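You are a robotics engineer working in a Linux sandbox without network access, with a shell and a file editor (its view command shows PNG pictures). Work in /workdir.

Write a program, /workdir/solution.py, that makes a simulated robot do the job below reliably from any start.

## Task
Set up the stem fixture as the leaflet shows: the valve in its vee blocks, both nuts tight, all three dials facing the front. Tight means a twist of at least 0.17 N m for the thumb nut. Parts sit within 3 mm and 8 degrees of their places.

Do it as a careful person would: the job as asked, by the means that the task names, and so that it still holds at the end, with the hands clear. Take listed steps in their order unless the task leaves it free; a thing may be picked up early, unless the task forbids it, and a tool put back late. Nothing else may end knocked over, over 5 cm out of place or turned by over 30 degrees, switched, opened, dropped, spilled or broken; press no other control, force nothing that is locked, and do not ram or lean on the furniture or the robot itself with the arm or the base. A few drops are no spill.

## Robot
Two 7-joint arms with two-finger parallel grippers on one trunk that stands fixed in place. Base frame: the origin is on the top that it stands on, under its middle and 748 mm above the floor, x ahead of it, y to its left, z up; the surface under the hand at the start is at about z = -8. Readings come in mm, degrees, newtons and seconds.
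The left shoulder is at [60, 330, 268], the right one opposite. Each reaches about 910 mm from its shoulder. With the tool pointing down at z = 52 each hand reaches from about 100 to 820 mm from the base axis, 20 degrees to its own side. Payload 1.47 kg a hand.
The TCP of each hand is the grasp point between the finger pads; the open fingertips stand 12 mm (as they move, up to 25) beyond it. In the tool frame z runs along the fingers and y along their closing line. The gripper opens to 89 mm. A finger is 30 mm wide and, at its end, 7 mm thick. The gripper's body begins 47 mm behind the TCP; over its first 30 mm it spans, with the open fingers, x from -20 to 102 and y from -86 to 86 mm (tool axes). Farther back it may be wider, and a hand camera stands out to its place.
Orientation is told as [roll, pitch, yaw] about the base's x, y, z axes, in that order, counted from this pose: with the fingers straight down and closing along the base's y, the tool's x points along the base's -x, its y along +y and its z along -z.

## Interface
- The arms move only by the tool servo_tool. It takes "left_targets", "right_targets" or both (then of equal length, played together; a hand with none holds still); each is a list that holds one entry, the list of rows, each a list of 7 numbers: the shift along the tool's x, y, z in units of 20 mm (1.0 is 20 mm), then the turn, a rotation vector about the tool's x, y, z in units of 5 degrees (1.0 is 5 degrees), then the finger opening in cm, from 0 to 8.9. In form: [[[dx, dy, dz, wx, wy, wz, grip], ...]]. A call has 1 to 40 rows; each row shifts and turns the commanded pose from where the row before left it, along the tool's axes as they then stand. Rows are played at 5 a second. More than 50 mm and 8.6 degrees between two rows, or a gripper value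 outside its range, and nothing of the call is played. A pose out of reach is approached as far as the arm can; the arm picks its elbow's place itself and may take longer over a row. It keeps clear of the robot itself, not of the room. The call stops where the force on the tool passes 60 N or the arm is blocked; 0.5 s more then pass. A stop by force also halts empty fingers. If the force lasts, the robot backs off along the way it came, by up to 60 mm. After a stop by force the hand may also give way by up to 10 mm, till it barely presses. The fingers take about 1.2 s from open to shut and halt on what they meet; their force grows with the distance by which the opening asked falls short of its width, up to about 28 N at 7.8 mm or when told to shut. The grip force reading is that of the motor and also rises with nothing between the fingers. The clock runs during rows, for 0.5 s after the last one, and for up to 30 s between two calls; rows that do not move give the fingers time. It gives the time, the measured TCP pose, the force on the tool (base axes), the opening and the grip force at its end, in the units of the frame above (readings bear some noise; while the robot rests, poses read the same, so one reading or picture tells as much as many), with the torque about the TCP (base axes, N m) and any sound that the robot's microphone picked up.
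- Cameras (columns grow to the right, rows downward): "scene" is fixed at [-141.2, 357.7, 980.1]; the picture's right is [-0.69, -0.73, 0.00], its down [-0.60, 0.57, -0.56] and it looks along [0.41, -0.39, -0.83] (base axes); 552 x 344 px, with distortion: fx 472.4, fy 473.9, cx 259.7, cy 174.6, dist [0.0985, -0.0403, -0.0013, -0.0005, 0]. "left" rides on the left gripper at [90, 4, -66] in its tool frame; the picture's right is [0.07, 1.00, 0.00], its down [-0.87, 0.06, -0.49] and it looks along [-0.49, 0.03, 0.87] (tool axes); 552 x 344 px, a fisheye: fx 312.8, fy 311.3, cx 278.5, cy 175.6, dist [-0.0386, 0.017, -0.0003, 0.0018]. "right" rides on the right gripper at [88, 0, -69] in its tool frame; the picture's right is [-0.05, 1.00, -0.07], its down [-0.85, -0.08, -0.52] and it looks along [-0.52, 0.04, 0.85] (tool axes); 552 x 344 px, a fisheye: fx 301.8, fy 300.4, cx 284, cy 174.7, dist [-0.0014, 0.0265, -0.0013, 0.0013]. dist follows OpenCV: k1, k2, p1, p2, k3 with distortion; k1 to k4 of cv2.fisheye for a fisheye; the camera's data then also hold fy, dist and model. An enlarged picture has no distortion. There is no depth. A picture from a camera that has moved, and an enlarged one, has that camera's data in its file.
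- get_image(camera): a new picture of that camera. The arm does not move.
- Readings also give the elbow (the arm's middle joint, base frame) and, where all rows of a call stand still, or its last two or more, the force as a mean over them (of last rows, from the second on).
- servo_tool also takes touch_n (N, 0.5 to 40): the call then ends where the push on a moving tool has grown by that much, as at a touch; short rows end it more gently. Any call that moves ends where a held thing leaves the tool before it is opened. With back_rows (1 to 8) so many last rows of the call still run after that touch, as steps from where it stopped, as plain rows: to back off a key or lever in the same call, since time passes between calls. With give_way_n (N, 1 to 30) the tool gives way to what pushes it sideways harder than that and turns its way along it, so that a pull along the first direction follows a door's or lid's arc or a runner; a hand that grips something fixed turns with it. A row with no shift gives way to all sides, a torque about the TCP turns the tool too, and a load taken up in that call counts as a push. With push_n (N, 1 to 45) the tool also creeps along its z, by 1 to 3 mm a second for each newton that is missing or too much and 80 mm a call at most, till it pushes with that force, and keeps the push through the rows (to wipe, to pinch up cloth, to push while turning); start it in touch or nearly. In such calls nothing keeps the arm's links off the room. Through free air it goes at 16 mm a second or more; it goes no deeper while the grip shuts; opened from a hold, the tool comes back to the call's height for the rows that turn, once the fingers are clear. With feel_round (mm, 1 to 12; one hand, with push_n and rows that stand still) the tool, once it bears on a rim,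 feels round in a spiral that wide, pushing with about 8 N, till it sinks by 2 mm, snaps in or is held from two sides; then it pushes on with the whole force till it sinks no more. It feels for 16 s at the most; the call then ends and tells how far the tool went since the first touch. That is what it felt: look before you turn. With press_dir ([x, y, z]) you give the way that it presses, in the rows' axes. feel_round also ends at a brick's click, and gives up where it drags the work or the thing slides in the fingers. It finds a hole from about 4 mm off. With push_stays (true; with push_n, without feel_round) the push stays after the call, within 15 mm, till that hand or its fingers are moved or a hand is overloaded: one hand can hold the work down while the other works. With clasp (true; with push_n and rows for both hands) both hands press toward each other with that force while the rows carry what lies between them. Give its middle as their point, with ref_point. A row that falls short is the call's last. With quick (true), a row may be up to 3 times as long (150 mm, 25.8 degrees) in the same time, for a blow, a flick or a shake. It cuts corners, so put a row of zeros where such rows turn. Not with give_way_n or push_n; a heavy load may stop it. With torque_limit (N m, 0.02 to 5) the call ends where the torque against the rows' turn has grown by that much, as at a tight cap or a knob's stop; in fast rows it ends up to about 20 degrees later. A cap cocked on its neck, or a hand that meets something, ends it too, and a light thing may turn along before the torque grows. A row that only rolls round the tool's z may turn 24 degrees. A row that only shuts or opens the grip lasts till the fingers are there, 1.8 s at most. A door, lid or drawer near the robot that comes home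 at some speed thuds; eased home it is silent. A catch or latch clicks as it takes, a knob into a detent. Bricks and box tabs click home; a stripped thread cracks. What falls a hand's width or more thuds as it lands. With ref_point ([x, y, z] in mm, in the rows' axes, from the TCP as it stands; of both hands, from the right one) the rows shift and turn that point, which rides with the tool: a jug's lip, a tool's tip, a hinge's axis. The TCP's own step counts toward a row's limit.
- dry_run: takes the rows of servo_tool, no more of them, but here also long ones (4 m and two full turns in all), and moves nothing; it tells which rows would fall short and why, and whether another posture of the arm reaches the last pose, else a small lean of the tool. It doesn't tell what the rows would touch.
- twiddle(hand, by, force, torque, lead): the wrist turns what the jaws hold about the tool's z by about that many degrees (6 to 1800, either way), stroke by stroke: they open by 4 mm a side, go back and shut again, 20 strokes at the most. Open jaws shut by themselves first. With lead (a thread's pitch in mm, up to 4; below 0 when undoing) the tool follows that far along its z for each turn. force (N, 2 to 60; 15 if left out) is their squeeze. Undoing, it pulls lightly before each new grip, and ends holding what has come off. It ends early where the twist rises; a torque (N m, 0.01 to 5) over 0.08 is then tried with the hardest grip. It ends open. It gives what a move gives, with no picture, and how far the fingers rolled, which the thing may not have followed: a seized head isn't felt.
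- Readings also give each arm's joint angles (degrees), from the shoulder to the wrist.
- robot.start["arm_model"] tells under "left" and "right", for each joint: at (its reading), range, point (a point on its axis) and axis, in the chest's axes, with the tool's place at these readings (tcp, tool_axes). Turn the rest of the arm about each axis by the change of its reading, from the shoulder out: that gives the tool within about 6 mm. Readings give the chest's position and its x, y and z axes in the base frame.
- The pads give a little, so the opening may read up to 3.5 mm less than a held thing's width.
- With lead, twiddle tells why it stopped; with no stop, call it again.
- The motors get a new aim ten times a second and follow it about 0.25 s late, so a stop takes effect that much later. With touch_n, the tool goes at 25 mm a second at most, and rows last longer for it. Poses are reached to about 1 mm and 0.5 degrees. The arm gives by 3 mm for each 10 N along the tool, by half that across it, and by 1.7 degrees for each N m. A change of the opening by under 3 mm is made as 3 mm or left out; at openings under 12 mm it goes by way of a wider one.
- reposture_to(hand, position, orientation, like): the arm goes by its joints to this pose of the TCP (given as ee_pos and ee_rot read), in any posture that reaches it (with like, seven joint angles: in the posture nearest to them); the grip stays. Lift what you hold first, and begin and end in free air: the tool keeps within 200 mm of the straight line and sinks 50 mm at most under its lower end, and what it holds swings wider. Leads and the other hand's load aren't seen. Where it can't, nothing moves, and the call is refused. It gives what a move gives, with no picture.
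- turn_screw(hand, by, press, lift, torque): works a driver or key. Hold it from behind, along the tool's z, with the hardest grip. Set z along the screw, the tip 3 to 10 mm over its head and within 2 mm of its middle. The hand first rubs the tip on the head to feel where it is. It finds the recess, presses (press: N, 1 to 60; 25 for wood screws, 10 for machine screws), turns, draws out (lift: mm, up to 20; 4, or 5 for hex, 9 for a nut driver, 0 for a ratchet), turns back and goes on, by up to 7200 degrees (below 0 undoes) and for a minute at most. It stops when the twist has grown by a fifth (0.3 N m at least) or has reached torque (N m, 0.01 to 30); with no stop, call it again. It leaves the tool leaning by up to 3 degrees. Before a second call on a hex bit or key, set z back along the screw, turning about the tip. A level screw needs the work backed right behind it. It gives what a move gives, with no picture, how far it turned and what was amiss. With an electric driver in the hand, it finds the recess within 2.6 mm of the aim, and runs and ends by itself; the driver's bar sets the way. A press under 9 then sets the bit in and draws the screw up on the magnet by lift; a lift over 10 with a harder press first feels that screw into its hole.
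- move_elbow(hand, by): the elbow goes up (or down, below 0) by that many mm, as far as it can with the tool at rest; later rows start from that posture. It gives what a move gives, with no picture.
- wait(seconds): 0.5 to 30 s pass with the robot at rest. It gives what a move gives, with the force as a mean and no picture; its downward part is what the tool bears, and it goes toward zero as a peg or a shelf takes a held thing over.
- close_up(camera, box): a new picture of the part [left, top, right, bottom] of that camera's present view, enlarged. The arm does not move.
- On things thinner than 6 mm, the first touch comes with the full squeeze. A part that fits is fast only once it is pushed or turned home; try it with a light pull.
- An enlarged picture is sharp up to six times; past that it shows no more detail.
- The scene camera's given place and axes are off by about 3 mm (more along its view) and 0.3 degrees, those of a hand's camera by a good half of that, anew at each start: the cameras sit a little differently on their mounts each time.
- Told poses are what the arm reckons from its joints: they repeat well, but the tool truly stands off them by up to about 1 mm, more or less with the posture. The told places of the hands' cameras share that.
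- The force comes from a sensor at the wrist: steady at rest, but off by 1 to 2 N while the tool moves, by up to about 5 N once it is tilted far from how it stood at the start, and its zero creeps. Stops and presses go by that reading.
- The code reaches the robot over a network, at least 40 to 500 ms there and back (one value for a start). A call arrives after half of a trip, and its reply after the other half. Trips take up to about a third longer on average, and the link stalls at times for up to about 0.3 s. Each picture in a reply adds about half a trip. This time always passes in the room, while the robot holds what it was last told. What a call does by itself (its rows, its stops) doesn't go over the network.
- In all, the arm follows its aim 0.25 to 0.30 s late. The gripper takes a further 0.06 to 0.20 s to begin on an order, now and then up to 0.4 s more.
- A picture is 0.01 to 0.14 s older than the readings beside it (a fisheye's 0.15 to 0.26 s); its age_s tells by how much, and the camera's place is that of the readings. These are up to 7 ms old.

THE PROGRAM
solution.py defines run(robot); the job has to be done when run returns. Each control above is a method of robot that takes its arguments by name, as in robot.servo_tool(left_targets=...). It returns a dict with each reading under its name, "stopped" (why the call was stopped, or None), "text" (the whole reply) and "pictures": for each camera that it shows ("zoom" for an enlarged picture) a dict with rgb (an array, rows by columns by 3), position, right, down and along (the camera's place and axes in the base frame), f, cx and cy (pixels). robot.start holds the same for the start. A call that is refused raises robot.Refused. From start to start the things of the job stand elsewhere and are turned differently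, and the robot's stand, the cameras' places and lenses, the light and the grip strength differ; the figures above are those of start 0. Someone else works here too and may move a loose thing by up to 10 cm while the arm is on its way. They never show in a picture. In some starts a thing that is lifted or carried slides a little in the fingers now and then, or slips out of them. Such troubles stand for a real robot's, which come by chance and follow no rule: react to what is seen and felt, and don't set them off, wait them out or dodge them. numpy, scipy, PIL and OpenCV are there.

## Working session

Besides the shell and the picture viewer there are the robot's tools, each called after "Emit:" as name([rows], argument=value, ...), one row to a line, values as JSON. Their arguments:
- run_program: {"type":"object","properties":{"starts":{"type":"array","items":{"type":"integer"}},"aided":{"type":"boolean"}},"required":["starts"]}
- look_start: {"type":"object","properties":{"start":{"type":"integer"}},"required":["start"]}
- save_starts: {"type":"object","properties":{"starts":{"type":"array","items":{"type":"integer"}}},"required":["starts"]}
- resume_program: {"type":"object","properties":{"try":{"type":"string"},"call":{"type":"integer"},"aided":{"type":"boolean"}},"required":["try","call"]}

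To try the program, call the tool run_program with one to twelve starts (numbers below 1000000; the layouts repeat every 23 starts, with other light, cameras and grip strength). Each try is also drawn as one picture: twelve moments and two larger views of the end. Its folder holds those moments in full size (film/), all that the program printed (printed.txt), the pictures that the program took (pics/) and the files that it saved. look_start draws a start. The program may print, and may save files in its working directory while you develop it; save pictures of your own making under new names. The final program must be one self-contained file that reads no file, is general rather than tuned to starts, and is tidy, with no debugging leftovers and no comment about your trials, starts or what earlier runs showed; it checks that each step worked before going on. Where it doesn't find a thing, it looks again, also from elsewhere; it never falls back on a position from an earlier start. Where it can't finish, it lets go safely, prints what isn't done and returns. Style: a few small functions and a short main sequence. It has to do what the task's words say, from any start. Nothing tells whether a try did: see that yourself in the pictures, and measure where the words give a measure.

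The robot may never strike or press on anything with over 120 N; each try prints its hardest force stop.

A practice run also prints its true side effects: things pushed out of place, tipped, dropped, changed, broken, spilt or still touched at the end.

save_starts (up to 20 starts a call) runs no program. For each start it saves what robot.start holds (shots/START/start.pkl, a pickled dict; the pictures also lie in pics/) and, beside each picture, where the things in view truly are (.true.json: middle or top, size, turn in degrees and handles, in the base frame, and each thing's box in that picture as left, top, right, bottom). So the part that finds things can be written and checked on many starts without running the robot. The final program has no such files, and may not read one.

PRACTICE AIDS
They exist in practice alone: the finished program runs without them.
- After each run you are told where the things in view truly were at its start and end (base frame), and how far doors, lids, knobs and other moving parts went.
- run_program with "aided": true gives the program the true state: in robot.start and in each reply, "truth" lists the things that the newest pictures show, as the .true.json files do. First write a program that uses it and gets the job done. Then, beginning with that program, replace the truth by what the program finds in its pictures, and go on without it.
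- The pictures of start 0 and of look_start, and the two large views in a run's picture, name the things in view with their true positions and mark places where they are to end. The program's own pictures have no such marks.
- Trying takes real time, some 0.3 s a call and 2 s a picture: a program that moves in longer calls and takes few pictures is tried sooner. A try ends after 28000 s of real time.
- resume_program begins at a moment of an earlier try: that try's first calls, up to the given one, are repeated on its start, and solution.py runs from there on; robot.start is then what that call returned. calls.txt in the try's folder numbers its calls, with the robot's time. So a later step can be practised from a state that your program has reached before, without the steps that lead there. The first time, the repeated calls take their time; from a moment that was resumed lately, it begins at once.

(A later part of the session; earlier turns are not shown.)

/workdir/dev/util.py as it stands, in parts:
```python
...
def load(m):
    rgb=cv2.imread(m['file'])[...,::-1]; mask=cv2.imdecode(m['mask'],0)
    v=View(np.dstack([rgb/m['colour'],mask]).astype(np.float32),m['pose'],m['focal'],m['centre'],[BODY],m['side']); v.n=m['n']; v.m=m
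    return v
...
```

```bash
cd /workdir && cat src/i_carry.py
```

```text
# ---------------------------------------------------------------- taking and carrying

def above(pose, relief, skin, clearance, least):
    """The pose raised by at least `least`, and so far that the skin clears everything."""
    return shift(0, 0, max(least, clearance - relief.headroom(np.array([pose]), skin)[1, 0])) @ pose


def withdrawn(pose, height):
    """A tool pose raised in such a way that open fingers slide off what is between them."""
    way = Z - pose[:3, 1] * pose[2, 1]
    return shift(*way / way[2] * height) @ pose


def among(bench, view, subject):
    """The view with everything near its subject as what may hide that."""
    view.screens = [thing for thing in bench.things if thing is not subject and thing.name != 'wall'
                    and norm(thing.middle - subject.middle) < thing.shape.radius + subject.shape.radius + 50]
    return view


def portrait(bench, hand, part):
    return among(bench, bench.picture(hand, part.middle, part.shape.radius + 25), part)


def relocate(bench, part, views):
    """Brings a part's pose up to date, also if it lies another way up; tells whether the views show it."""
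    score, pose = best_of(track(part.shape, start, views, freedom(part.name, start), 10, part.name == 'valve')
                          for start in look_alikes(part.name, part.pose))
    found = [(score + .06 + .05 * (freedom(part.name, pose) == ON_LEVEL), score, pose)]
    for view, handy in product(views[-2:], (True, False)) if part.name in SMALL and score < SURE else ():
        _, guess = find_small(part.name, part.shape, level_at(bench, part.middle), view.without(view.screens, 1), handy)
        if guess is not None:
            score, pose = refine(part.shape, guess, views, freedom(part.name, guess))
            found.append((score + .05 * (freedom(part.name, pose) == ON_LEVEL), score, pose))
    _, score, pose = best_of(found)
    if score < .35:
        return False
    part.pose = pose
    if part.name in PLAIN_TOPS and freedom(part.name, pose) == ON_LEVEL:
        part.pose = way_up(part.shape, pose, views[-1], np.multiply(PLAIN_TOPS[part.name], bench.scale))
    if part.name == 'dial' and abs(pose[2, 1]) > .97:
        flat = laid(part.shape, swing(pose[:3, 1], pose[2, 1] * Z) @ pose, level_at(bench, part.middle))
        _, part.pose = best_of([(.7 * score, pose), track(part.shape, flat, views, ON_LEVEL, 10)])
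    return True


def confirm(bench, part, views):
    """Finds a part in the views or else by a look from above; forgets it if it is gone."""
    if not (relocate(bench, part, views) or relocate(bench, part, [portrait(bench, bench.aim(part.middle, 260), part)])):
        bench.forget(part, false=True)
        raise Mishap(f'the {part.name} is not where it was')


def examine(bench, part):
    """Close looks from two sides at a part that does not stand on a face; gives the pictures."""
    if freedom(part.name, part.pose) != FREE:
        return []
    across = .35 * unit(np.cross(Z, part.pose[:3, 2] + .2 * part.pose[:3, 0]))
    views = [portrait(bench, bench.aim(part.middle, 220, unit(Z + side)), part) for side in (across, -across)]
    confirm(bench, part, views)
    return views


def hover_over(bench, plan):
    hand, relief = plan.hand, bench.relief()
    bench.make_room(hand)
    if not bench.travel(hand, above(plan.pick, relief, hand.skin(plan.width, WIDE_OPEN), 20, 50), relief):
        hand.snags.append(plan.pick)
        raise Mishap(f'the {plan.part.name} is out of reach')


def last_look(bench, plan, views):
    """Brings the hand over a part and corrects the plan by where that now lies."""
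    hand, part, before = plan.hand, plan.part, plan.part.pose
    hover_over(bench, plan)
    hover = hand.pose
    confirm(bench, part, [*views, portrait(bench, hand, part)])
    if distance(hand.pose, hover) > 3:
        hover_over(bench, plan)
    part.pose = min(part.pose @ symmetries(part.name), key=lambda pose: norm(pose - before))
    if distance(before, part.pose) > 8 or norm(rotation_vector(inv(before) @ part.pose)) > 20:
        raise Mishap(f'the {part.name} has moved')
    if part.name in ROUND:
        part.pose = moved_to(swing(before[:3, 2], part.pose[:3, 2]) @ before, part.pose[:3, 3])
    plan.pick = part.pose @ inv(before) @ plan.pick


def holds(plan):
    return -3.5 < plan.hand.width - plan.width < 2.8


def grasp(plan):
    """Lowers the fingers round a part and shuts them; tells whether they hold it."""
    hand, pick = plan.hand, plan.pick
    hand.grip(plan.width + PLAY)
    hand.follow([withdrawn(pick, hand.pose[2, 3] - pick[2, 3] - 5)])
    if hand.move(pick, 4, touch_n=4) or distance(hand.pose, pick) < 2.5:
        hand.grip(0)
        if holds(plan):
            return True
    hand.snags.append(pick)
    let_go(plan)
    return False


def let_go(plan):
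    hand = plan.hand
    hand.grip(plan.width + PLAY)
    clear = withdrawn(hand.aim, 55)
    if not hand.move(clear, 12):
        hand.mind_elbow()
        hand.move(clear, 12)
    hand.grip(WIDE_OPEN)


def slid_along(bridge, view):
    """How far a view shows the bridge to have slid along itself."""
    found = [refine(bridge.shape, bridge.pose @ shift(x, 0, 0), [view], (5, .6, 1.5, 1, 4, 1), bridge.pose, True)
             for x in range(-96, 97, 8)]
    _, pose = best_of((score - .05 * (distance(pose, bridge.pose) > 8), pose) for score, pose in found)
    return (inv(bridge.pose) @ pose)[0, 3] * (distance(pose, bridge.pose) > 8)


def rolled_by(dial, view, tool):
    """How far a view shows a dial that is held by its rim to have rolled between the pads."""
    found = [refine(dial.shape, dial.pose @ turn(roll * Y), [view], PINCHED, tool, True) for roll in range(-12, 13, 2)]
    rolls = [(score, rotation_vector(inv(dial.pose) @ pose)[1]) for score, pose in found]
    return best_of((score - .004 * abs(roll), roll) for score, roll in rolls)[1]


def in_hand(bench, plan, view, held):
    """How the part now sits in the fingers, as its pose in the tool's frame, and whether that could be seen.

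    One picture tells depth poorly, so little of a shift along the line of sight is believed.
    """
    hand, part = plan.hand, plan.part
    part.pose = hand.pose @ held
    view = among(bench, view, part)
    if part.name == 'bridge':
        held = held @ shift(slid_along(part, view), 0, 0)
    if part.name == 'dial' and plan.width > 30:
        held = held @ turn(rolled_by(part, view, hand.pose) * Y)
    before = hand.pose @ held
    score, pose = refine(part.shape, before, [view], PINCHED, hand.pose, True)
    found = [(score - .02 * distance(pose, before), score, pose)]
    for pitch, x, z in product((0, -14, 14), (0, -4, 4), (0, 5)):
        if best_of(found)[0] < GOOD:
            slid = shift(x, 0, z + 12) @ turn(pitch * Y) @ shift(0, 0, -12)
            score, pose = refine(part.shape, hand.pose @ slid @ held, [view], (3, .6, 3, 1, 6, 1), hand.pose, True)
            change = .02 * min(distance(pose, before), 6) + .02 * min(angle(pose[:3, 2], before[:3, 2]), 5)
            found.append((score - change, score, pose))
    _, score, pose = best_of(found)
    if score < .25:
        return held, False
    pinch = apply(hand.pose, 12 * Z)
    sight, moved = pinch - view.eye, apply(pose @ inv(before), pinch) - pinch
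    level_sight = sight * [1, 1, .4]
    part.pose = shift(*-.8 * sight * (moved @ level_sight) / (sight @ level_sight)) @ pose
    return inv(hand.pose) @ part.pose, True


def drift_of(bench, base, view):
    """The small move that takes a fixed thing from where it is thought to be to where the view shows it."""
    step = adjust(base.shape, lambda x, _: base.pose @ nudge(x), (1, 1, .3, .01, .01, .4), [among(bench, view, base)],
                  (7, 5, 3, 2))
    return base.pose @ nudge(step) @ inv(base.pose)


def lower(hand, place):
    """Lowers what the hand holds till it bears; gives the height by which it stays short."""
    hand.move(moved_to(place, np.r_[place[:2, 3], hand.aim[2, 3]]), 8)
    hand.move(shift(0, 0, -4) @ place, 2.5, touch_n=3.5)
    return hand.pose[2, 3] - place[2, 3]


def feel_for_bush(hand, goal, held):
    """Lowers a dial till its tip is in the bush; gives its pose in the tool's frame, whose pitch is hard to see."""
    for pitch in (0, 4, -4, 8, -8):
        pitched = moved_to(turn(pitch * Y) @ held, held[:3, 3])
        if (short := lower(hand, goal @ inv(pitched))) < 27:
            return pitched
        hand.rise(max(48 - short, 5), 10)
    raise Mishap('the dial does not find its bush')


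def work_home(plan, held, place):
    """Eases a part that has caught down to its place, by twisting and feeling round; tells whether it got there."""
    hand, name = plan.hand, plan.part.name
    twists = np.array([1, 2, 3, 2, 1, 0, -1, -2, -3, -2, -1, 0] * 2) * (2.5 if name == 'dial' else 6)
    for twisting in (False,) if name in ('vee block', 'valve', 'bridge') else (True, True, False, True):
        if holds(plan) and hand.pose[2, 3] > place[2, 3] + 1.5 and norm((hand.pose - place)[:2, 3]) < 4.5:
            axis, down = shift(*(hand.aim @ held)[:3, 3]), (-hand.pose[2, :3]).tolist()
            if twisting:
                hand.play([axis @ turn(twist * Z) @ inv(axis) @ hand.aim for twist in twists], push_n=7, press_dir=down)
            else:
                hand.play([hand.aim] * 3, push_n=10, feel_round=3, press_dir=down)
    return -2.5 < hand.pose[2, 3] - place[2, 3] < 3 and norm((hand.pose - place)[:2, 3]) < 4.5


def deliver(bench, plan, goal, held, base):
    """Carries a held part over its goal, looks at both, and lowers it."""
    hand, part, relief = plan.hand, plan.part, bench.relief(plan.part)
    load = apply(held, part.shape.skin)
    hover = above(goal @ inv(held), relief, np.vstack([load, hand.skin(plan.width, plan.width)]), 16, 20)
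    if not hand.rise(20, 5, touch_n=15):
        hand.snags.append(plan.pick)
        raise Mishap(f'the {part.name} does not come up')
    if not bench.travel(hand, hover, relief, [load]):
        raise Mishap('the place is out of reach')
    for _ in range(1 if part.name == 'dial' else 3):
        middle = apply(hand.pose @ held, part.shape.middle)
        view = bench.picture(hand, (2 * middle + goal[:3, 3]) / 3, max(70, part.shape.radius + 20))
        if not holds(plan):
            raise Mishap(f'the {part.name} has slipped out')
        held, seen = in_hand(bench, plan, view, held)
        if base and not seen:
            raise Mishap(f'the {part.name} cannot be made out in the fingers')
        target = drift_of(bench, base, view) @ goal if base else goal
        if base and part.name == 'dial':
            held = feel_for_bush(hand, target, held)
        else:
            lower(hand, target @ inv(held))
        place = target @ inv(held)
        if not base or work_home(plan, held, place) or not holds(plan):
            return
        hand.move(shift(0, 0, hover[2, 3] - place[2, 3]) @ place, 5, touch_n=15)
    raise Mishap(f'the {part.name} does not go home')


def carry(bench, plan, views, base=None):
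    """Takes a part to the plan's goal and lets it go there; else puts it back or notes its loss."""
    hand, part, goal = plan.hand, plan.part, plan.goal
    last_look(bench, plan, views)
    if not grasp(plan):
        bench.forget(part, false=True)
        raise Mishap(f'the fingers did not get hold of the {part.name}')
    held = inv(hand.pose) @ part.pose
    try:
        deliver(bench, plan, goal, held, base)
    except Mishap:
        hand.grip(0)
        if hand.width > 2 or norm((hand.pose @ held - goal)[:2, 3]) > 15:
            put_back(bench, plan, held)
            bench.forget(part)
            raise
    let_go(plan)
    part.pose = goal


def shove(bench, plan):
    """Pushes or drags a part along with shut fingers; it then has to be found anew."""
    hand = plan.hand
    hover_over(bench, plan)
    hand.grip(0)
    if hand.move(plan.pick, 3, touch_n=3.5):
        hand.move(plan.place, 4, touch_n=10)
    elif distance(hand.pose, plan.pick) < 9:
        hand.move(plan.place @ inv(plan.pick) @ hand.aim, 3, push_n=4, press_dir=(-hand.pose[2, :3]).tolist())
    hand.rise(60)
    hand.snags.append(plan.pick)
    plan.part.pose = plan.goal
    bench.forget(plan.part)


def put_back(bench, plan, held):
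    """Sets a part that is still held down where it was taken or, failing that, on what is under it."""
    hand = plan.hand
    if hand.width > 2:
        hand.snags.append(plan.place)
        with suppress(Mishap):
            bench.travel(hand, shift(0, 0, 40) @ plan.pick, bench.relief(plan.part), [apply(held, plan.part.shape.skin)])
    if hand.width > 2:
        hand.rise(plan.pick[2, 3] - hand.pose[2, 3] - 2, 3, touch_n=3)
        let_go(plan)
    plan.part.pose = hand.pose @ held
```

```bash
cd /workdir && cat src/b_kit.py; sed -n 1576,1600p runs/053_start2035/log.txt | cut -c1-260; cat dev/util.py
```

```text
# ---------------------------------------------------------------- the kit, at scale 1
# The plate's x runs to the right and its y to the back as seen from the front, the side with the label.
# A dial's z runs up its stem and it faces along its -y. The valve's head lies along its z.

PLATE_TOP, PIN_TOP, STOP_PIN_TOP, STUD_TOP = 19., 29.7, 42.3, 97.3
STUDS, STOP_PINS, VEE_PINS, GAUGE_HOLES = (-105., 105.), (-78.9, 67.7), (-43., 43.), (0., -43., 43.)
BRIDGE_TOP = PLATE_TOP + 49.7 + 11.4
SAME, ON_SIDE, UPSIDE_DOWN, LEANING = np.eye(4), turn(90 * Y), turn(180 * Y), turn(60 * X)


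def ring(radius, height, pose=SAME):
    return lathe([(radius, height)], pose)


def pin(x, y, radius, top, chamfer):
    return 'steel', lathe([(radius, PLATE_TOP), (radius, top - chamfer), (radius - chamfer, top)], shift(x, y, 0), 16)


def rod(*profile):
    return 'steel', lathe(profile, sides=16)


def vee_half(side):
    section = (0, -15.8), (19.6, -15.8), (19.6, 15.8), (9.1, 15.8), (0, 6.8)
    return 'blue', np.array([(x, side * y, z) for x in (-9.4, 9.4) for y, z in section])


DRAWINGS = {
    'plate': ([('iron', np.vstack([box([-126.6, 126.6], [-47, 47], [5.5, 17.1]),
                                   box([-124.7, 124.7], [-45.1, 45.1], [PLATE_TOP])]))]
              + [pin(x, 0, 3.7, STUD_TOP, .9) for x in STUDS] + [pin(x, 0, 3.7, STOP_PIN_TOP, .6) for x in STOP_PINS]
              + [pin(x, y, 2.25, PIN_TOP, .6) for x in VEE_PINS for y in (-12.15, 12.15)]
              + [('dark', lathe([(4.4, 0), (4.4, 22)], shift(x, y, 0), 12))
                 for x in (-116.4, 116.4) for y in (-36.6, 36.6)],
              [np.array([[-42, -47, 6.5], [42, -47, 6.5], [42, -47, 15], [-42, -47, 15]])]),
    'tray': ([('wood', box([-102.5, 102.5], [-106, 106], [0, 7.5])), ('wood', box([-94, 94], [53, 79.7], [7.5, 47]))]
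             + [('wood', lathe([(2.8, 7.5), (2.8, 15)], shift(x, -13.5, 0), 12)) for x in (-70.3, 0, 70.3)]
             + [('wood', np.array([(x + dx, -74.2 + side * y, z) for dx in (-5, 5)
                                   for y, z in ((0, 7.5), (13, 7.5), (13, 33), (9.5, 33), (0, 23.5))]))
                for x in (-40, 46) for side in (-1, 1)],
             [ring(4.7, 47, shift(x, 66.2, 0)) for x in (-70.3, 0, 70.3)]),
    'leaflet': ([('paper', np.vstack([apply(LEANING, box([-202, 202], [0, 289], [0])), box([-190, 190], [190], [0])]))], []),
    'foot': ([('iron', box([-86.5, 82.5], [-68.5, 68.5], [-8, 0]))], []),
    'hand': ([('dark', lathe([(100, 25), (100, -330)], sides=12))], []),
    'work': ([('iron', box([-120, 120], [-22, 22], [0, 130])), ('table', box([-1200, 1200], [-1200, 1200], [-40, 0]))], []),
    'wall': ([('paper', box([-1200, 1200], [255, 700], [0, 1500]))], []),
    'vee block': ([vee_half(-1), vee_half(1)], [ring(3.9, 15.8, shift(0, y, 0) @ UPSIDE_DOWN) for y in (-12.15, 12.15)]),
    'end stop': ([('steel', lathe([(9.4, -18.65), (9.4, 5.1)])), ('steel', lathe([(8.5, 5.1), (8.5, 6.9)])),
                  ('steel', lathe([(9.4, 6.9), (9.4, 17.5), (8.3, 18.65)]))], [ring(5.3, 18.65, UPSIDE_DOWN)]),
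    'valve': ([('green', lathe([(3.1, 1.2), (3.1, 10)], sides=16)), rod((3, -63), (3, 1.2)), rod((3, 10), (3, 49)),
               rod((3, 49), (7.3, 56.2)), ('steel', lathe([(7.3, 56.2), (15.8, 61.2), (15.8, 63)]))],
              [ring(3.1, z * side, pose) for z in (1.2, 10) for side, pose in ((1, SAME), (-1, UPSIDE_DOWN))]),
    'pillar': ([('dark', lathe([(8.8, -24.85), (9.35, -24.35), (9.35, 24.35), (8.8, 24.85)]))],
               [ring(5.4, 24.85, pose) for pose in (SAME, UPSIDE_DOWN)]),
    'bridge': ([('red', box([-118.4, 118.4], [-14.8, 14.8], [-5.7, 5.7]))],
               [ring(5.4 if x in STUDS else 7.8, 5.7, shift(x, 0, 0) @ pose)
                for x in STUDS + GAUGE_HOLES for pose in (SAME, UPSIDE_DOWN)]),
    'nut': ([('steel', lathe([(12.2, -1.9), (11.65, 7.15)])), ('steel', lathe([(7.8, -7.15), (7.8, -1.9)]))],
            [ring(5.05, 7.15, pose) for pose in (SAME, UPSIDE_DOWN)]),
    'bush': ([('brass', lathe([(10.3, 1.7), (10.3, 9), (9.8, 9.5)])), ('brass', lathe([(6.3, -9.5), (6.4, 1.7)]))],
             [ring(5.4, 9.5), ring(4.3, 9.5, UPSIDE_DOWN)]),
    'dial': ([('case', lathe([(17.65, -8.8), (17.65, 5.5)], turn(90 * X))),
              ('face', lathe([(18.9, 5.5), (18.9, 7.9), (17.9, 8.9)], turn(90 * X))),
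              rod((2.9, 17), (2.9, 25.2)), rod((6.4, -17.6), (6.4, -22.2)),
              rod((3.65, -22.2), (3.65, -43), (1.7, -46)), rod((1.7, -46), (1.7, -57.5), (.8, -60))],
             [ring(1.9, 8.9, turn(90 * X)), np.array([[.6, -8.9, 2], [.5, -8.9, 15], [-.5, -8.9, 15], [-.6, -8.9, 2]])]),
}
COUNTS = {'vee block': 2, 'end stop': 2, 'valve': 1, 'pillar': 2, 'bridge': 1, 'nut': 2, 'bush': 3, 'dial': 3}
SMALL = 'vee block', 'bush', 'nut', 'end stop', 'pillar', 'dial'
ROUND, SUPPORTS = ('end stop', 'valve', 'pillar', 'nut', 'bush'), ('plate', 'tray')

# How well a close picture of each part usually matches its drawing.
USUAL_MATCH = {'vee block': .8, 'end stop': .65, 'valve': .5, 'pillar': .68, 'bridge': .8, 'nut': .65, 'bush': .72, 'dial': .57}

# The ways in which a part can lie, from the handiest to the least handy.
RESTS = {
    'vee block': [SAME, ON_SIDE, turn(90 * X), UPSIDE_DOWN],
    'end stop': [SAME, ON_SIDE, UPSIDE_DOWN],
    'valve': [turn(84 * Y), ON_SIDE, UPSIDE_DOWN],
    'pillar': [SAME, ON_SIDE],
    'bridge': [SAME, turn(90 * X)],
    'nut': [SAME, ON_SIDE, UPSIDE_DOWN, turn(52 * Y)],
    'bush': [SAME, ON_SIDE, UPSIDE_DOWN, turn(71 * Y)],
    'dial': [turn(75 * Y), turn(75 * Y) @ turn(180 * Z), turn(-90 * X), turn(90 * X)],
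}

# The radii between which a part's top face is plain only if the part stands upright.
PLAIN_TOPS = {'nut': (6.5, 9.5), 'end stop': (2, 6.5)}

# Where a part can be gripped: a frame between the pads with its y along the closing line, the width,
# the half sizes of the patch that a pad can touch (along the frame's x and z), and the cost of choosing that grip.
ACROSS, ENDWISE = turn(90 * Z), turn(90 * X) @ spins(2)
GRIPS = {
    'vee block': [(ACROSS, 18.8, 15, 15, 0), (SAME, 39.2, 9, 15, .1)] + [(frame, 31.6, 9, 15, 3) for frame in ENDWISE],
    'end stop': [(SAME, 18.9, 0, 18, 0)] + [(frame, 37.3, 6, 6, 3) for frame in ENDWISE],
    'valve': [(shift(0, 0, z), 7, 0, 13, abs(z - 6) / 40) for z in (-6, 6, 16, 28)],
    'pillar': [(SAME, 18.4, 0, 24, 0), (ENDWISE[0], 49.7, 6, 6, 3)],
    'bridge': [(shift(x, 0, 0), 29.6, 15, 5.5, abs(x) / 30) for x in (-44, -22, 0, 22, 44)],
    'nut': [(shift(0, 0, 2.6), 23.6, 0, 4.5, 0)] + [(frame, 14.3, 6, 6, 3) for frame in ENDWISE],
    'bush': [(shift(0, 0, 5.5), 20.4, 0, 3.8, 0), (shift(0, 0, -3.9), 12.7, 0, 5.5, .3)]
            + [(frame, 19, 5, 5, 3) for frame in ENDWISE],
    'dial': [(spin, 17.8, 11, 15, 0) for spin in spins(2)]
            + [(spin @ turn(skew * Y) @ ACROSS, 37.5, 8.8, 0, .2 + abs(skew) / 40)
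               for skew in (0, -30, 30, -50, 50) for spin in spins(2)]
            + [(shift(0, 0, -40) @ spin, 7.4, 0, 3, 4) for spin in spins(12)],
}

# For turning a part at its place from straight above: the height of the fingertips on it, and its width there.
TURNING_GRIPS = {'nut': (-2.4, 23.6), 'dial': (13, 17.8)}


@lru_cache
def shape_of(name, scale):
    return Shape(*DRAWINGS[name], scale)


def symmetries(name):
    """The turns that leave a part looking the same."""
    turns = spins(24 if name in ROUND else 1 if name == 'dial' else 2)
    return np.vstack([turns, turns @ UPSIDE_DOWN]) if name in ('pillar', 'bridge') else turns


def resting_turns(name, handy):
    """The orientations in which to look for a part: the usual ones or the others."""
    rests = RESTS[name][:1] if handy else RESTS[name][1:]
    if name == 'dial':
        rests = RESTS[name] if handy else [SAME] + [turn(lean * Y) @ spin for lean in (70, 100) for spin in spins(8)]
    count, span = (15, 180) if name in ('vee block', 'pillar') else (30, 360)
    return [spin @ rest for rest in rests for spin in spins(1 if name in ROUND and abs(rest[2, 2]) > .99 else count, span)]


[887 t1785 c205]     small dial False [0.60 (941.0 165.1 4.9|x122 z90/32)]
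[887 t1785 c205] track [ (940.8 164.9 5.4|x122 z90/32) [v120 v121] [8 8 0.30 0.01 0.01 8] 10] -> [0.52 (941.1 164.8 5.4|x122 z90/32)] cpu 0.1
[887 t1785 c205] confirm [ dial(941.1 164.8 5.4|x122 z90/32) [v120 v121]] -> None cpu 3.6
[887 t1785 c205] free_spot [ dial(941.1 164.8 5.4|x122 z90/32)] -> [260.    0.   -3.4] cpu 0.0
[887 t1785 c207] plan_move [ dial(941.1 164.8 5.4|x122 z90/32) <(48, 4, 4)> [0.00 0.00 0.00 0.00 0.00 0.00]] -> [inf None None 0.00 None None] cpu 2.3
[887 t1785 c207] free_spot [ dial(941.1 164.8 5.4|x122 z90/32)] -> [260.    0.   -3.4] cpu 0.0
[887 t1785 c209] plan_shove [ dial(941.1 164.8 5.4|x122 z90/32)] -> [9.34 dial(941.1 164.8 5.4|x122 z90/32) left 0 (899.7 143.0 32.1|x-0 z135/-0) (841.2 129.4 32.1|x-0 z135/-0)] cpu 2.1
[888 t1795 c209]   . l 1  [834.6 145.7 113.5] [-22  32 150] F [ 1.1 -0.8 -0.6] w 8.5 J [ 35  58 -30  71  14  22  -9] 
[892 t1798 c209]   . l 6  [900.4 143.7  82.6] [   0   45 -180] F [ 1.7 -0.7 -0.1] w 88.1 J [ 25  78 -28  42  22  21  12] 
[892 t1798 c209]     err [0.7 0.7 0.5]
[893 t1800 c209]   . l 1  [900.2 143.3  81.7] [   0   45 -180] F [ 1.4 -0.7 -0.3] w 0.0 J [ 25  78 -28  42  22  21  12] 
[894 t1804 c209]   . l 17 {'touch_n': 3.5} [900.1 143.2  33.7] [   0   45 -180] F [ 1.1 -0.6  1.1] w 0.0 J [ 23  86 -29  34  21  20  15] stopped in row 17 (left hand): the force on the tool changed by as much as was asked; the commanded pose now lies on the ro
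[895 t1809 c209]   . l 20 {'push_n': 4, 'press_dir': [-0.7, -0.0, 0.71]} [842.7 129.6  24.7] [  0  45 180] F [4.1 0.  3.8] w 0.0 J [ 34  70 -26  69  24   3  10] 
[896 t1810 c209]   . l 3  [840.5 129.1  78.8] [  0  45 180] F [ 1.6 -0.8 -0.4] w 0.0 J [ 35  63 -27  73  23   7   9] 
[896 t1810 c209]     err [-2.2 -0.5 -5.9]
[898 t1813 c209]   . l 5  [796.3 159.3 208.9] [   5   39 -178] F [ 1.4 -0.4 -0.2] w 88.4 J [ 35  39 -26  87  21  19   3] 
[898 t1813 c209]     err [ 0.4 -0.7 -0. ]
[899 t1816 c209]   . l 6  [739.2 195.  313.8] [  11   33 -175] F [ 2.1 -0.2 -0.2] w 88.4 J [ 34  21 -27  92  19  36   1] 
[899 t1816 c209]     err [ 0.4 -0.4  0.8]
[901 t1817 c209]   pic 122 left [868.1 142.1  -3.4] 240 f 422
[902 t1817 c210]   pic 123 left [920.  158.5  14.6] 72 f 1380
[902 t1817 c210] track [ (943.1 163.6 -0.1|x122 z85/33) [v] [8 8 8 10 10 10] 10] -> [0.59 (943.8 163.4 -1.9|x122 z85/33)] cpu 0.1
[902 t1817 c210]     small dial True [0.60 (943.1 163.6 -0.1|x122 z85/33)]
[902 t1817 c210] note_small [ v123 [920.  158.5  14.6] 0.50] -> 0.75 cpu 0.6
[902 t1817 c211] plan_move [ dial(939.9 164.5 7.5|x122 z85/33) <(24, 4, 4)> <(24,)>] -> [inf None None 0.00 None None] cpu 0.9
import glob,pickle,sys,numpy as np
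np.set_printoptions(precision=2,suppress=True,linewidth=200)
sys.path.insert(0,'/workdir')
from mont import mont
for _f in sorted(glob.glob('/workdir/src/*.py')): exec(compile(open(_f).read(),_f,'exec'))
def raw_view(s,e=None):
    T=np.eye(4);T[:3]=np.c_[s['right'],s['down'],s['along'],s['position']]
    T[:3,:3]=Rotation.from_matrix(T[:3,:3]).as_matrix()
    if e is not None: T=T@nudge(e)
    return View(np.dstack([s['rgb']/140,np.ones(s['rgb'].shape[:2])]).astype(np.float32),T,s['f'],(s['cx'],s['cy']),side=s.get('cam'))
def overlay(view,items=(),k=1,gain=(140,140,140),text=None):
    im=np.clip(view.image[...,:3]*gain,0,255).astype(np.uint8); im=cv2.resize(im,None,fx=k,fy=k,interpolation=cv2.INTER_CUBIC)
    for sh,T in items:
        _,px,n,l=drawing(sh,T,view); t=n[:,::-1]*[1,-1]*l[:,None]*.22
        for a,b in zip(px-t,px+t): cv2.line(im,tuple(np.int32(((a+.5)*k-.5)*16)),tuple(np.int32(((b+.5)*k-.5)*16)),(255,0,255),1,cv2.LINE_AA,4)
    if text: cv2.putText(im,text,(3,12),0,.42,(255,255,0),1,cv2.LINE_AA)
    return im
import os,time
def rundir(r,st): return f'/workdir/runs/{int(r):03d}_start{st}'
def metas(d):
    out=[];f=open(d+'/views.pkl','rb')
    while True:
        try: out.append(pickle.load(f))
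        except EOFError: break
    fs=sorted(glob.glob(d+'/pics/*_zoom.png'),key=lambda s:int(os.path.basename(s).split('_')[0]))
    if len(fs)==len(out)+1: fs=fs[1:]
    for m,fn in zip(out,fs): m['file']=fn
    return out
BODY=robot_body([(60,330,268),(60,-330,268)])
def load(m):
    rgb=cv2.imread(m['file'])[...,::-1]; mask=cv2.imdecode(m['mask'],0)
    v=View(np.dstack([rgb/m['colour'],mask]).astype(np.float32),m['pose'],m['focal'],m['centre'],[BODY],m['side']); v.n=m['n']; v.m=m
    return v
def P(T):
    if T is None: return None
    return '(%.1f %.1f %.1f|x%.0f z%.0f/%.0f)' % (*T[:3, 3], bearing(T[:3, 0]), angle(T[:3, 2], Z), bearing(T[:3, 2]))
NAMES={'vee block':'vee block','end stop':'end stop','spacer pillar':'pillar','gauge bridge':'bridge','setting valve':'valve','gauge bush':'bush','dial gauge':'dial','thumb nut':'nut'}
def truth_of(ms):
    out={}
    for m in ms:
        for t in m['truth'] or []: out[(t['name'],tuple(t['centre']))]=dict(t,name=NAMES[t['name']])
    return list(out.values())
def things_of(m):
    return [BODY]+[Thing(n,shape_of(n,1.06 if n=='leaflet' else 1. if n in ('wall','foot') else m['scale']),T,f) for n,T,f in m['things'] if n!='robot']
def compare(things,tr,lim=3):
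    o=[];used=set()
    for t in tr:
        c=np.array(t['centre']);cand=[x for x in things if x.name==t['name']]
        ctr=lambda x: x.middle
        x=min(cand,key=lambda x:norm(ctr(x)-c),default=None)
        if x is None or norm(ctr(x)-c)>25: o.append(f"MISS {t['name']}{c}t{t['tilt']:.0f}"); continue
        used.add(x); d=ctr(x)-c; dt=angle(x.pose[:3,2],Z)-t['tilt']
        if norm(d)>lim or (abs(dt)>6 and x.name!='valve'): o.append(f"{x.name}{c} d{d.round(1)} t{t['tilt']:.0f}{dt:+.0f}")
    return o+[f"EXTRA {x.name}{P(x.pose)}" for x in things if x.name in COUNTS and x not in used]
class FakeRobot:
    Refused=KeyError
    def __init__(s): s.start=pickle.load(open('/workdir/shots/0/start.pkl','rb'))
def bench_of(m):
    b=Bench(FakeRobot()); b.things=things_of(m); b.floor,b.scale=m['floor'],m['scale']; b.named('wall') and b.share_room(); return b
def at_call(ms,c): return [m for m in ms if m['call']<=c][-1]
```

```bash
cd /workdir && python3 - <<'E'
import glob,json,numpy as np,os
rows=[]
for d in glob.glob('shots/*'):
    st=int(os.path.basename(d)); seen={}
    for f in glob.glob(d+'/pics/*.true.json'):
        j=json.load(open(f)); j=j if isinstance(j,list) else j.get('things',j)
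        for t in j:
            c=t.get('centre') or t.get('middle') or t.get('top')
            seen[(t['name'],tuple(c))]=t
    far=[(min(np.hypot(c[0]-60,c[1]-s) for s in (330,-330)),n,c,t.get('turn',t.get('yaw')),t.get('tilt')) for (n,c),t in seen.items()]
    if far: rows.append((max(far),st))
rows.sort(reverse=True)
print(len(rows))
for r,st in rows[:30]: print(st,st%23,round(r[0]),r[1:])
print(sorted(st for r,st in rows if st%23==11))
E
```

```text
136
149 11 939 ('dial gauge', (991.0, 204.0, 6.0), 10.0, 90)
264 11 892 ('dial gauge', (931.0, 138.0, 10.0), 156.0, 75)
356 11 887 ('dial gauge', (924.0, 130.0, 6.0), -86.0, 90)
2035 11 883 ('dial gauge', (926.0, 156.0, 6.0), 122.0, 90)
402 11 880 ('dial gauge', (924.0, 163.0, 6.0), 108.0, 90)
517 11 877 ('dial gauge', (916.0, 140.0, 10.0), -136.0, 75)
448 11 868 ('dial gauge', (912.0, 164.0, 6.0), 69.0, 90)
471 11 866 ('dial gauge', (908.0, 155.0, 6.0), 100.0, 90)
2058 11 863 ('setting valve', (885.0, -76.0, 24.0), -17.0, 90)
2012 11 863 ('setting valve', (885.0, -76.0, 24.0), -17.0, 90)
494 11 863 ('setting valve', (885.0, -76.0, 24.0), -17.0, 90)
425 11 863 ('setting valve', (885.0, -76.0, 24.0), -17.0, 90)
379 11 863 ('setting valve', (885.0, -76.0, 24.0), -17.0, 90)
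310 11 863 ('setting valve', (885.0, -76.0, 24.0), -17.0, 90)
287 11 863 ('setting valve', (885.0, -76.0, 24.0), -17.0, 90)
195 11 863 ('setting valve', (885.0, -76.0, 24.0), -17.0, 90)
172 11 863 ('setting valve', (885.0, -76.0, 24.0), -17.0, 90)
80 11 863 ('setting valve', (885.0, -76.0, 24.0), -17.0, 90)
57 11 863 ('setting valve', (885.0, -76.0, 24.0), -17.0, 90)
11 11 863 ('setting valve', (885.0, -76.0, 24.0), -17.0, 90)
126 11 863 ('setting valve', (885.0, -76.0, 24.0), -18.0, 90)
103 11 863 ('setting valve', (885.0, -76.0, 24.0), -19.0, 90)
333 11 863 ('setting valve', (885.0, -76.0, 24.0), -20.0, 90)
218 11 863 ('setting valve', (885.0, -76.0, 24.0), -21.0, 90)
34 11 863 ('setting valve', (885.0, -76.0, 24.0), -22.0, 90)
2048 1 654 ('leaflet', (628.0, -5.0, 133.0), -95.0, 0)
2020 19 654 ('spacer pillar', (690.0, 506.0, 25.0), 35.0, 0)
2066 19 654 ('spacer pillar', (690.0, 505.0, 25.0), 35.0, 0)
2043 19 654 ('spacer pillar', (690.0, 505.0, 25.0), 35.0, 0)
19 19 654 ('spacer pillar', (690.0, 505.0, 25.0), 35.0, 0)
[11, 34, 57, 80, 103, 126, 149, 172, 195, 218, 264, 287, 310, 333, 356, 379, 402, 425, 448, 471, 494, 517, 2012, 2035, 2058]
```

```bash
cd /workdir && head -40 solution.py; cat src/f_bench.py src/g_survey.py; grep -n "open(\|print(\|truth\|start [0-9]\|debug\|pickle" solution.py; python3 -m pyflakes solution.py 2>/dev/null | head
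```

```text
"""Sets up the stem fixture: finds the parts with the hand cameras and fits them in the leaflet's order.

Lengths are in mm and angles in degrees; a pose is a 4 x 4 matrix in the base frame.
"""
from contextlib import suppress
from copy import copy
from dataclasses import dataclass
from functools import cached_property, lru_cache
from itertools import product

import cv2
import numpy as np
from numpy.lib.stride_tricks import sliding_window_view
from numpy.linalg import inv, norm
from scipy.spatial import ConvexHull
from scipy.spatial.transform import Rotation

# ---------------------------------------------------------------- poses

X, Y, Z = np.eye(3)


def shift(x, y, z):
    pose = np.eye(4)
    pose[:3, 3] = x, y, z
    return pose


def turn(vector):
    pose = np.eye(4)
    pose[:3, :3] = cv2.Rodrigues(np.radians(np.asarray(vector, float)))[0]
    return pose


def grown(share):
    return np.diag([1 + share] * 3 + [1])


def nudge(step):
    """The pose that shifts by step[:3] and turns by the rotation vector step[3:6]."""
# ---------------------------------------------------------------- the bench: what is known of it, and getting about

SIGHT_LINES = np.array([Z] + [apply(spin @ turn(lean * Y), Z) for lean in (16, 32, 48) for spin in spins(10)])
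BERTHS = [(swung, 290, 60) for swung in (70, 55)] + [(swung, 230, 340) for swung in (40, 20, 0, -15, -30)]


class Bench:
    def __init__(self, robot):
        self.hands = [Hand(robot, side) for side in ('left', 'right')]
        self.things = [robot_body([hand.shoulder for hand in self.hands])]
        self.things += [Thing('foot', shape_of('foot', 1.), shift(*hand.shoulder[:2], 0), True) for hand in self.hands]
        self.floor, self.scale, self.lost, self.false_finds = -8., 1., [], []
        self.random = np.random.default_rng(0)

    def named(self, *names):
        return [thing for thing in self.things if thing.name in names]

    def loose(self, *names):
        return [thing for thing in self.named(*names or COUNTS) if not thing.fixed]

    def lacks(self, name):
        return len(self.named(name)) < COUNTS[name]

    @property
    def plate(self):
        return self.named('plate')[0]

    def extras(self):
        """The finds in excess of the kit: those that lie oddly, or else the latest."""
        ranked = sorted(self.things, key=lambda t: (not t.fixed, freedom(t.name, t.pose) == FREE))
        return [part for name, count in COUNTS.items() for part in [t for t in ranked if t.name == name][count:]]

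    def forget(self, part, false=False):
        self.things.remove(part)
        self.lost.append(part)
        if false:
            self.false_finds.append(part)

    def doubt(self, name, pose):
        """How much speaks against a find: all such parts are known, or a like find there has proved false."""
        false = sum(old.name == name and distance(old.pose, pose) < 15 for old in self.false_finds)
        return .15 * (not self.lacks(name)) + .08 * min(false, 3)

    def relief(self, *without):
        return Relief([thing for thing in self.things if thing not in without], self.floor)

    def unwind(self, hand):
        """Takes a free arm high over the table, where the upper arm is near upright, and back to its plain posture."""
        upright = shift(*hand.shoulder) @ turn(-35 * hand.outward * Z) @ shift(440, 0, 63) @ turn(180 * Z) @ DOWN
        way = hand.route(hand.pose, hand.roll, upright, self.relief(), hand.skin(0, WIDE_OPEN))
        straight_up = moved_to(hand.pose, np.r_[hand.pose[:2, 3], max(hand.pose[2, 3], upright[2, 3])])
        hand.follow(way + [upright] if way and hand.reaches(way + [upright]) else [straight_up])
        hand.reposture(upright, [35, 0, 0, 100, 0, 80, 0])

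    def limber(self, hand):
        """Sees to a free arm's posture: a wound-up shoulder, a flipped wrist, a sagging elbow."""
        if abs(hand.joints[2]) > 100 or (abs(hand.joints[4]) > 100 and hand.joints[5] < -20):
            self.unwind(hand)
        hand.mind_elbow()

    def travel(self, hand, goal, relief, load=()):
        """Takes a hand over everything to a pose; tells whether the arm could."""
        if not load:
            self.limber(hand)
        hand.opening = 0 if load else WIDE_OPEN
        skin = np.vstack([hand.skin(hand.width, max(hand.width, hand.opening)), *load])
        way = hand.route(hand.pose, hand.roll, goal, relief, skin)
        if not way or not hand.reaches(way + [goal]):
            hand.snags.append(goal)
            return False
        while hand.cramped and len(way) > 5:
            hand.follow(way[:5])
            hand.mind_elbow()
            del way[:5]
        hand.follow(way + [goal])
        hand.mind_elbow()
        return True

    def share_room(self):
        """Gives each arm a berth to wait in, out at its side or else high up, and the things to keep its links off."""
        wall = self.named('wall')[0]
        for hand, other in zip(self.hands, self.hands[::-1]):
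            berths = np.array([shift(*hand.shoulder) @ turn(swung * hand.outward * Z) @ shift(out, 0, up)
                               @ turn(100 * hand.outward * Z) @ DOWN for swung, out, up in BERTHS])
            clear = self.relief().headroom(berths, lathe([(100, -30), (170, 0)]))[0] > 0
            hand.berth = berths[clear.argmax() if clear.any() else -1]
            hand.cramped = wall.shape.outside(apply(inv(wall.pose), [hand.shoulder]))[0] < 400
            other.obstacles = self.named('wall', 'leaflet') + [Thing('hand', shape_of('hand', 1.), hand.berth),
                                                               Thing('work', shape_of('work', 1.), self.plate.pose)]

    def park(self, hand):
        if not hand.parked and not self.travel(hand, hand.berth, self.relief()):
            self.unwind(hand)
            raise Mishap(f'the {hand.side} arm cannot get out of the way')

    def make_room(self, hand):
        self.park(self.hands[hand is self.hands[0]])

    def screened(self, point, others):
        """For each other point: whether a fixed thing stands between it and this point."""
        return np.any([hidden(thing, others, point) for thing in self.things
                       if thing.fixed and thing.shape.outside(apply(inv(thing.pose), [point]))[0] > 2], 0)

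    def picture(self, hand, point, radius):
        hand.settle()
        view = hand.picture(point, radius)
        view.screens = self.named('robot', 'leaflet')
        return view

    def aim(self, point, away, direction=Z, hands=None):
        """Brings a camera to look at a point from about that direction; gives the hand that carries it."""
        lines = apply(swing(Z, direction), SIGHT_LINES)
        lines = list(lines[~self.screened(point, point + away * lines)])
        relief, options = self.relief(), {}
        for hand in hands or self.hands:
            held = spins(18) @ DOWN @ turn(20 * Y) @ shift(*-hand.mount[:3, 3])
            poses = np.vstack([shift(*point + away * line) @ swing(Z, line) @ held for line in lines or [Z]])
            costs = ((angle(apply_each(poses, hand.mount[:3, 3]) - point, direction) / 28) ** 2 + .5 * hand.parked
                     + abs(hand.posture(poses)[2] - hand.roll) / 300)
            clear = relief.headroom(poses, 1.25 * hand.skin(88, 88)[::3])[2] > 25
            options[hand] = poses, np.where(clear, costs, np.inf)
        for _ in range(8):
            totals = {hand: costs + hand.strain(poses) for hand, (poses, costs) in options.items()}
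            hand = min(totals, key=lambda h: totals[h].min())
            if np.isfinite(totals[hand].min()):
                self.make_room(hand)
                if self.travel(hand, options[hand][0][totals[hand].argmin()], relief):
                    return hand
        raise Mishap('no camera can be brought to look there')

    def look(self, point, radius, away, direction=Z, hands=None):
        return self.picture(self.aim(point, away, direction, hands), point, radius)


# ---------------------------------------------------------------- getting to know the bench

SURE, GOOD, LIKELY, DOUBTFUL = .62, .5, .42, .3


def overview(bench, ahead, lean):
    """A picture by each hand from high over the bench."""
    relief = Relief(bench.things, 200)
    for hand in sorted(bench.hands, key=lambda h: h.outward * h.pose[1, 3]):
        lookout = shift(ahead, 210 * hand.outward, 420) @ turn(90 * hand.outward * Z) @ DOWN @ turn(lean * Y)
        with suppress(Mishap):
            bench.travel(hand, lookout, relief)
    return [bench.picture(hand, apply(hand.pose, [-60, 0, 400]), 400) for hand in bench.hands]


def find_plate(bench):
    """Looks, from new places if need be, for a plate with the leaflet beside it; gives the pictures taken."""
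    shape, views = shape_of('plate', 1.02), []
    for ahead, lean in ((380, 16), (320, 5), (420, 26)):
        views += overview(bench, ahead, lean)
        found = [find_large(shape, [spot], views) for view in views for spot in tone_spots(shape, view, bench.floor)]
        for score, pose in sorted(found, key=lambda pair: -pair[0]):
            if score > .2 and paper_edge(pose, views)[0] > 280:
                bench.things.append(Thing('plate', shape, pose, True))
                return views
    raise Mishap('the plate and the leaflet are not to be seen')


def find_leaflet(bench, views):
    """Notes the leaflet beside the plate, and the wall behind it, as things to keep clear of."""
    length, pose = paper_edge(bench.plate.pose, views)
    leaflet = Thing('large leaflet', shape_of('leaflet', max(1.3, 2.4 - length / 400)), pose, True)
    bench.things += [leaflet, Thing('wall', shape_of('wall', 1.), pose, True)]
    bench.share_room()
    for x in (-200, 200):
        with suppress(Mishap):
            views = views + [bench.look(apply(pose, [x, 0, 0]), 240, 480, unit(Z - .4 * pose[:3, 1]))]
    length, leaflet.pose = paper_edge(bench.plate.pose, views)
    leaflet.name, leaflet.shape = 'leaflet', shape_of('leaflet', max(length, 800 - length) / 400)
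    bench.named('wall')[0].pose = leaflet.pose
    bench.share_room()


def pictures_round_plate(bench, hand):
    """Pictures from low over the plate, with the hand turned another way for each."""
    relief, views = bench.relief(), []
    for x, roll in ((-80, 90), (80, 90), (0, 0), (0, -90)):
        spot = apply(bench.plate.pose, [x, 0, PLATE_TOP])
        heading = bearing(spot - hand.shoulder) - roll * hand.outward + 180
        with suppress(Mishap):
            bench.make_room(hand)
            if bench.travel(hand, shift(*spot + 115 * Z) @ turn(heading * Z) @ DOWN, relief):
                views.append(bench.picture(hand, spot + 25 * hand.pose[:3, 0], 115))
    return views


def fit_plate(pose, scale, views, hands):
    """Fits the plate's pose and size and each camera's error together; gives (match, pose, scale, errors)."""
    shape, sides = shape_of('plate', scale), [hand.side for hand in hands]

    def pose_in(x, view):
        error, offset = np.split(x[5:].reshape(2, 9)[sides.index(view.side)], [6])
        placed = shift(*offset) @ pose @ nudge([*x[:3], 0, 0, x[3]]) @ grown(x[4])
        return view.pose @ inv(nudge(error)) @ inv(view.pose) @ placed

    spreads = [6, 6, 6, 2, .03] + 2 * [1.5, 1.5, 2, .15, .15, .15, .7, .7, .01]
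    x = adjust(shape, pose_in, spreads, views, (8, 6, 4, 3, 2, 2))
    score = np.mean([match(shape, pose_in(x, view), [view]) for view in views])
    return score, pose @ nudge([*x[:3], 0, 0, x[3]]), round(scale * (1 + x[4]), 3), x[5:].reshape(2, 9)


def measure_plate(bench):
    """Settles which side is the plate's front, the size of the kit, the table's height and the cameras' errors."""
    views = [view for hand in bench.hands for view in pictures_round_plate(bench, hand)]
    if not views:
        raise Mishap('the plate is out of reach')
    halves = [view.halved() for view in views]
    quarters = [view.halved() for view in halves]
    rough = [fit_plate(bench.plate.pose @ shift(x, 0, 0), scale, quarters, bench.hands)
             for x, scale in product(range(-24, 25, 12), (.98, 1.05))]
    _, pose, scale, _ = best_of(fit_plate(pose, scale, halves, bench.hands) for _, pose, scale, _ in rough)
    _, pose, bench.scale, errors = best_of(fit_plate(pose @ spin, scale, views, bench.hands) for spin in spins(2))
    bench.plate.pose, bench.plate.shape, bench.floor = pose, shape_of('plate', bench.scale), pose[2, 3]
    for hand, error in zip(bench.hands, errors):
        hand.mount_error = nudge(error)


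def touch_plate(bench, hand):
    """How much higher than thought a hand feels the plate, or None."""
    spots = bench.plate.pose @ np.array([shift(x, y, PLATE_TOP * bench.scale) for x, y, _ in
                                         box([0, -20, 20, -60, 60, -90, 90], [0, -32, 32], [0])])
    poses = np.vstack([spot @ spins(4) @ DOWN @ shift(0, 0, -fingertip(0)) for spot in spots])
    relief, gap = bench.relief(), None
    pose = poses[(relief.crowding(shift(0, 0, 5) @ poses, hand.skin(0, 0)) + hand.strain(poses)).argmin()]
    bench.make_room(hand)
    if bench.travel(hand, shift(0, 0, 100) @ pose, relief):
        hand.grip(0)
        if hand.move(shift(0, 0, 7) @ pose, touch_n=6) and not hand.rise(-14, 1, touch_n=3):
            hand.settle()
            gap = hand.pose[2, 3] - pose[2, 3]
        hand.rise(100)
    return gap


def settle_heights(bench):
    """Shifts the cameras' places and all known things to agree with the height at which the plate is felt."""
    gaps = []
    for hand in sorted(bench.hands, key=lambda h: h.parked):
        with suppress(Mishap):
            if (gap := touch_plate(bench, hand)) is not None:
                gaps.append(gap)
                hand.mount_error = inv(hand.mount) @ shift(0, 0, -gap) @ hand.mount @ hand.mount_error
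    lift = np.mean(gaps or [0])
    bench.floor += lift
    for thing in bench.named(*SUPPORTS, *COUNTS):
        thing.pose = shift(0, 0, lift) @ thing.pose


def level_at(bench, point):
    """The spot on the table, tray or plate that lies under a point."""
    tops = [apply(thing.pose, thing.shape.solids[0])[:, 2].max() for thing in bench.named(*SUPPORTS)
            if (abs(apply(inv(thing.pose), point)[:2]) < thing.shape.solids[0].max(0)[:2]).all()]
    return np.r_[point[:2], max(tops, default=bench.floor)]


def find_tray(bench, views):
    shape = shape_of('tray', bench.scale)
    points = [point for view in views for point in tone_spots(shape, view, bench.floor)]
    for point in points + list(apply(bench.plate.pose, box([320, -320], [20], [0]))):
        with suppress(Mishap):
            view = bench.look(point, 240, 450)
            score, pose = find_large(shape, tone_spots(shape, view, bench.floor), [view], spreads=ON_LEVEL)
            if score > .35:
                bench.things.append(Thing('tray', shape, pose, True))
                return


def note_long(bench, hand, view):
    """Adds the bridge and the valve to the known things, if they are new and the view shows them."""
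    for name, turns, slack in (('bridge', spins(45, 180), 105), ('valve', spins(60) @ ON_SIDE, 20)):
        shape = shape_of(name, bench.scale)
        for point in tone_spots(shape, view, bench.floor):
            if bench.lacks(name) and in_open(view, [point])[0] and view.shows(np.array([point]))[0]:
                score, pose = find_large(shape, [level_at(bench, point)], [view], turns, slack, freedom(name, turns[0]))
                if score > .25:
                    close = bench.picture(hand, pose[:3, 3], shape.radius + 30)
                    score, pose = best_of(track(shape, start, [close], freedom(name, pose), 25)
                                          for start in look_alikes(name, pose))
                if score > LIKELY and score - bench.doubt(name, pose) > LIKELY - .08:
                    bench.things.append(Thing(name, shape, pose))


def credit(name, pose):
    """How much a match counts: dials and end stops mirror the table, but a pillar passes for an upturned stop."""
    if name == 'end stop':
        return np.interp(pose[2, 2], (-1, 0, 1), (.85, 1.25, 1.1))
    return 1.25 if name == 'dial' else 1


def note_small(bench, view, point, least):
    """Adds the small part that a view shows at a point, if it matches well enough; gives the match.

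    Among like matches, a usual way to lie is preferred. A part that is not wholly in view stays doubtful.
    """
    found, view = [(0, 0, None, None)], view.without(bench.things, 1)
    for handy, name in product((True, False), SMALL):
        if best_of(found)[0] < SURE or (handy and name != 'dial'):
            score, pose = find_small(name, shape_of(name, bench.scale), level_at(bench, point), view, handy)
            if score:
                score = score * credit(name, pose) - bench.doubt(name, pose)
                found.append((score - .07 * (not handy), score, pose, name))
    _, score, pose, name = best_of(found)
    if score > GOOD and not view.shows(apply(pose, shape_of(name, bench.scale).corners)).all():
        score = GOOD
    if score > least:
        shape, sight = shape_of(name, bench.scale), pose[:3, 3] - view.eye
        gap = apply(pose, shape.corners)[:, 2].min() - level_at(bench, pose[:3, 3])[2]
        bench.things.append(Thing(name, shape, shift(*-gap * sight / sight[2]) @ pose))
    return score


def inspect(bench, point, tried):
    """Looks at the bench about a point, enlarges all that is not known, and goes up to what stays doubtful."""
    hand = bench.aim(point, 430)
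    view, doubtful = bench.picture(hand, point, 240), []
    note_long(bench, hand, view)
    for _ in range(16):
        spots = [spot for spot in busy_spots(view.without(bench.things, 3), bench.floor)
                 if in_work_area(bench, spot, 100) and all(norm(spot - old) > 14 for old in tried)]
        if not spots:
            break
        tried.append(spots[0])
        if DOUBTFUL < note_small(bench, bench.picture(hand, spots[0], 72), spots[0], GOOD) <= GOOD:
            doubtful.append(spots[0])
    for spot in doubtful:
        with suppress(Mishap):
            note_small(bench, bench.look(spot, 72, 250), spot, LIKELY)
    return view


def in_work_area(bench, points, margin):
    return (abs(apply(inv(bench.plate.pose), points)[..., :2]) < [520 + margin, 260 + margin]).all(-1) & (points[..., 0] > 0)


def search(bench, names, near):
    """Looks over the bench, beginning near a point, till all things of these names are known."""
    for margin in (0, 100):
        spots = box(range(20, 1000, 40), range(-900, 901, 40), [bench.floor])
        spots = spots[in_work_area(bench, spots, margin)]
        for thing in bench.named('robot', 'leaflet', 'wall'):
            spots = spots[thing.shape.outside(apply(inv(thing.pose), spots + 20 * Z)) > 0]
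        point, tried = near, []
        while len(spots) and any(map(bench.lacks, names)):
            with suppress(Mishap):
                view = inspect(bench, point, tried)
                spots = spots[~(view.shows(spots) & in_open(view, spots))]
            spots = spots[norm(spots - point, axis=1) > 70]
            if len(spots):
                worth = (norm(spots - spots[:, None], axis=2) < 190) @ np.exp(-norm(spots - point, axis=1) / 500)
                point = spots[worth.argmax()]


def find_again(bench, name):
    """Looks where something has just been lost, and from new places for a part of that name if none is at hand.

    A missing part may have been taken for another, so finds in excess of the kit are then given up.
    """
    while bench.lost:
        part = bench.lost.pop()
        if bench.lacks(part.name):
            search(bench, [part.name], level_at(bench, part.middle))
        else:
            with suppress(Mishap):
                inspect(bench, level_at(bench, part.middle), [])
    if not bench.loose(name):
        extras = bench.extras()
        for part in extras:
            bench.forget(part, false=True)
        near = (extras + [bench.plate])[0].middle + bench.random.uniform(-120, 120, 3)
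        search(bench, [name], level_at(bench, near))


624:    return [point for point in points if view.shows(point + ring(12, 0)).mean() > .7 and in_open(view, [point])[0]]
627:def in_open(view, points):
1262:            if bench.lacks(name) and in_open(view, [point])[0] and view.shows(np.array([point]))[0]:
1335:                spots = spots[~(view.shows(spots) & in_open(view, spots))]
1996:        print(f'Not done: {", ".join(name for name, _, _ in dict.fromkeys(to_do))} ({mishap}).')
```

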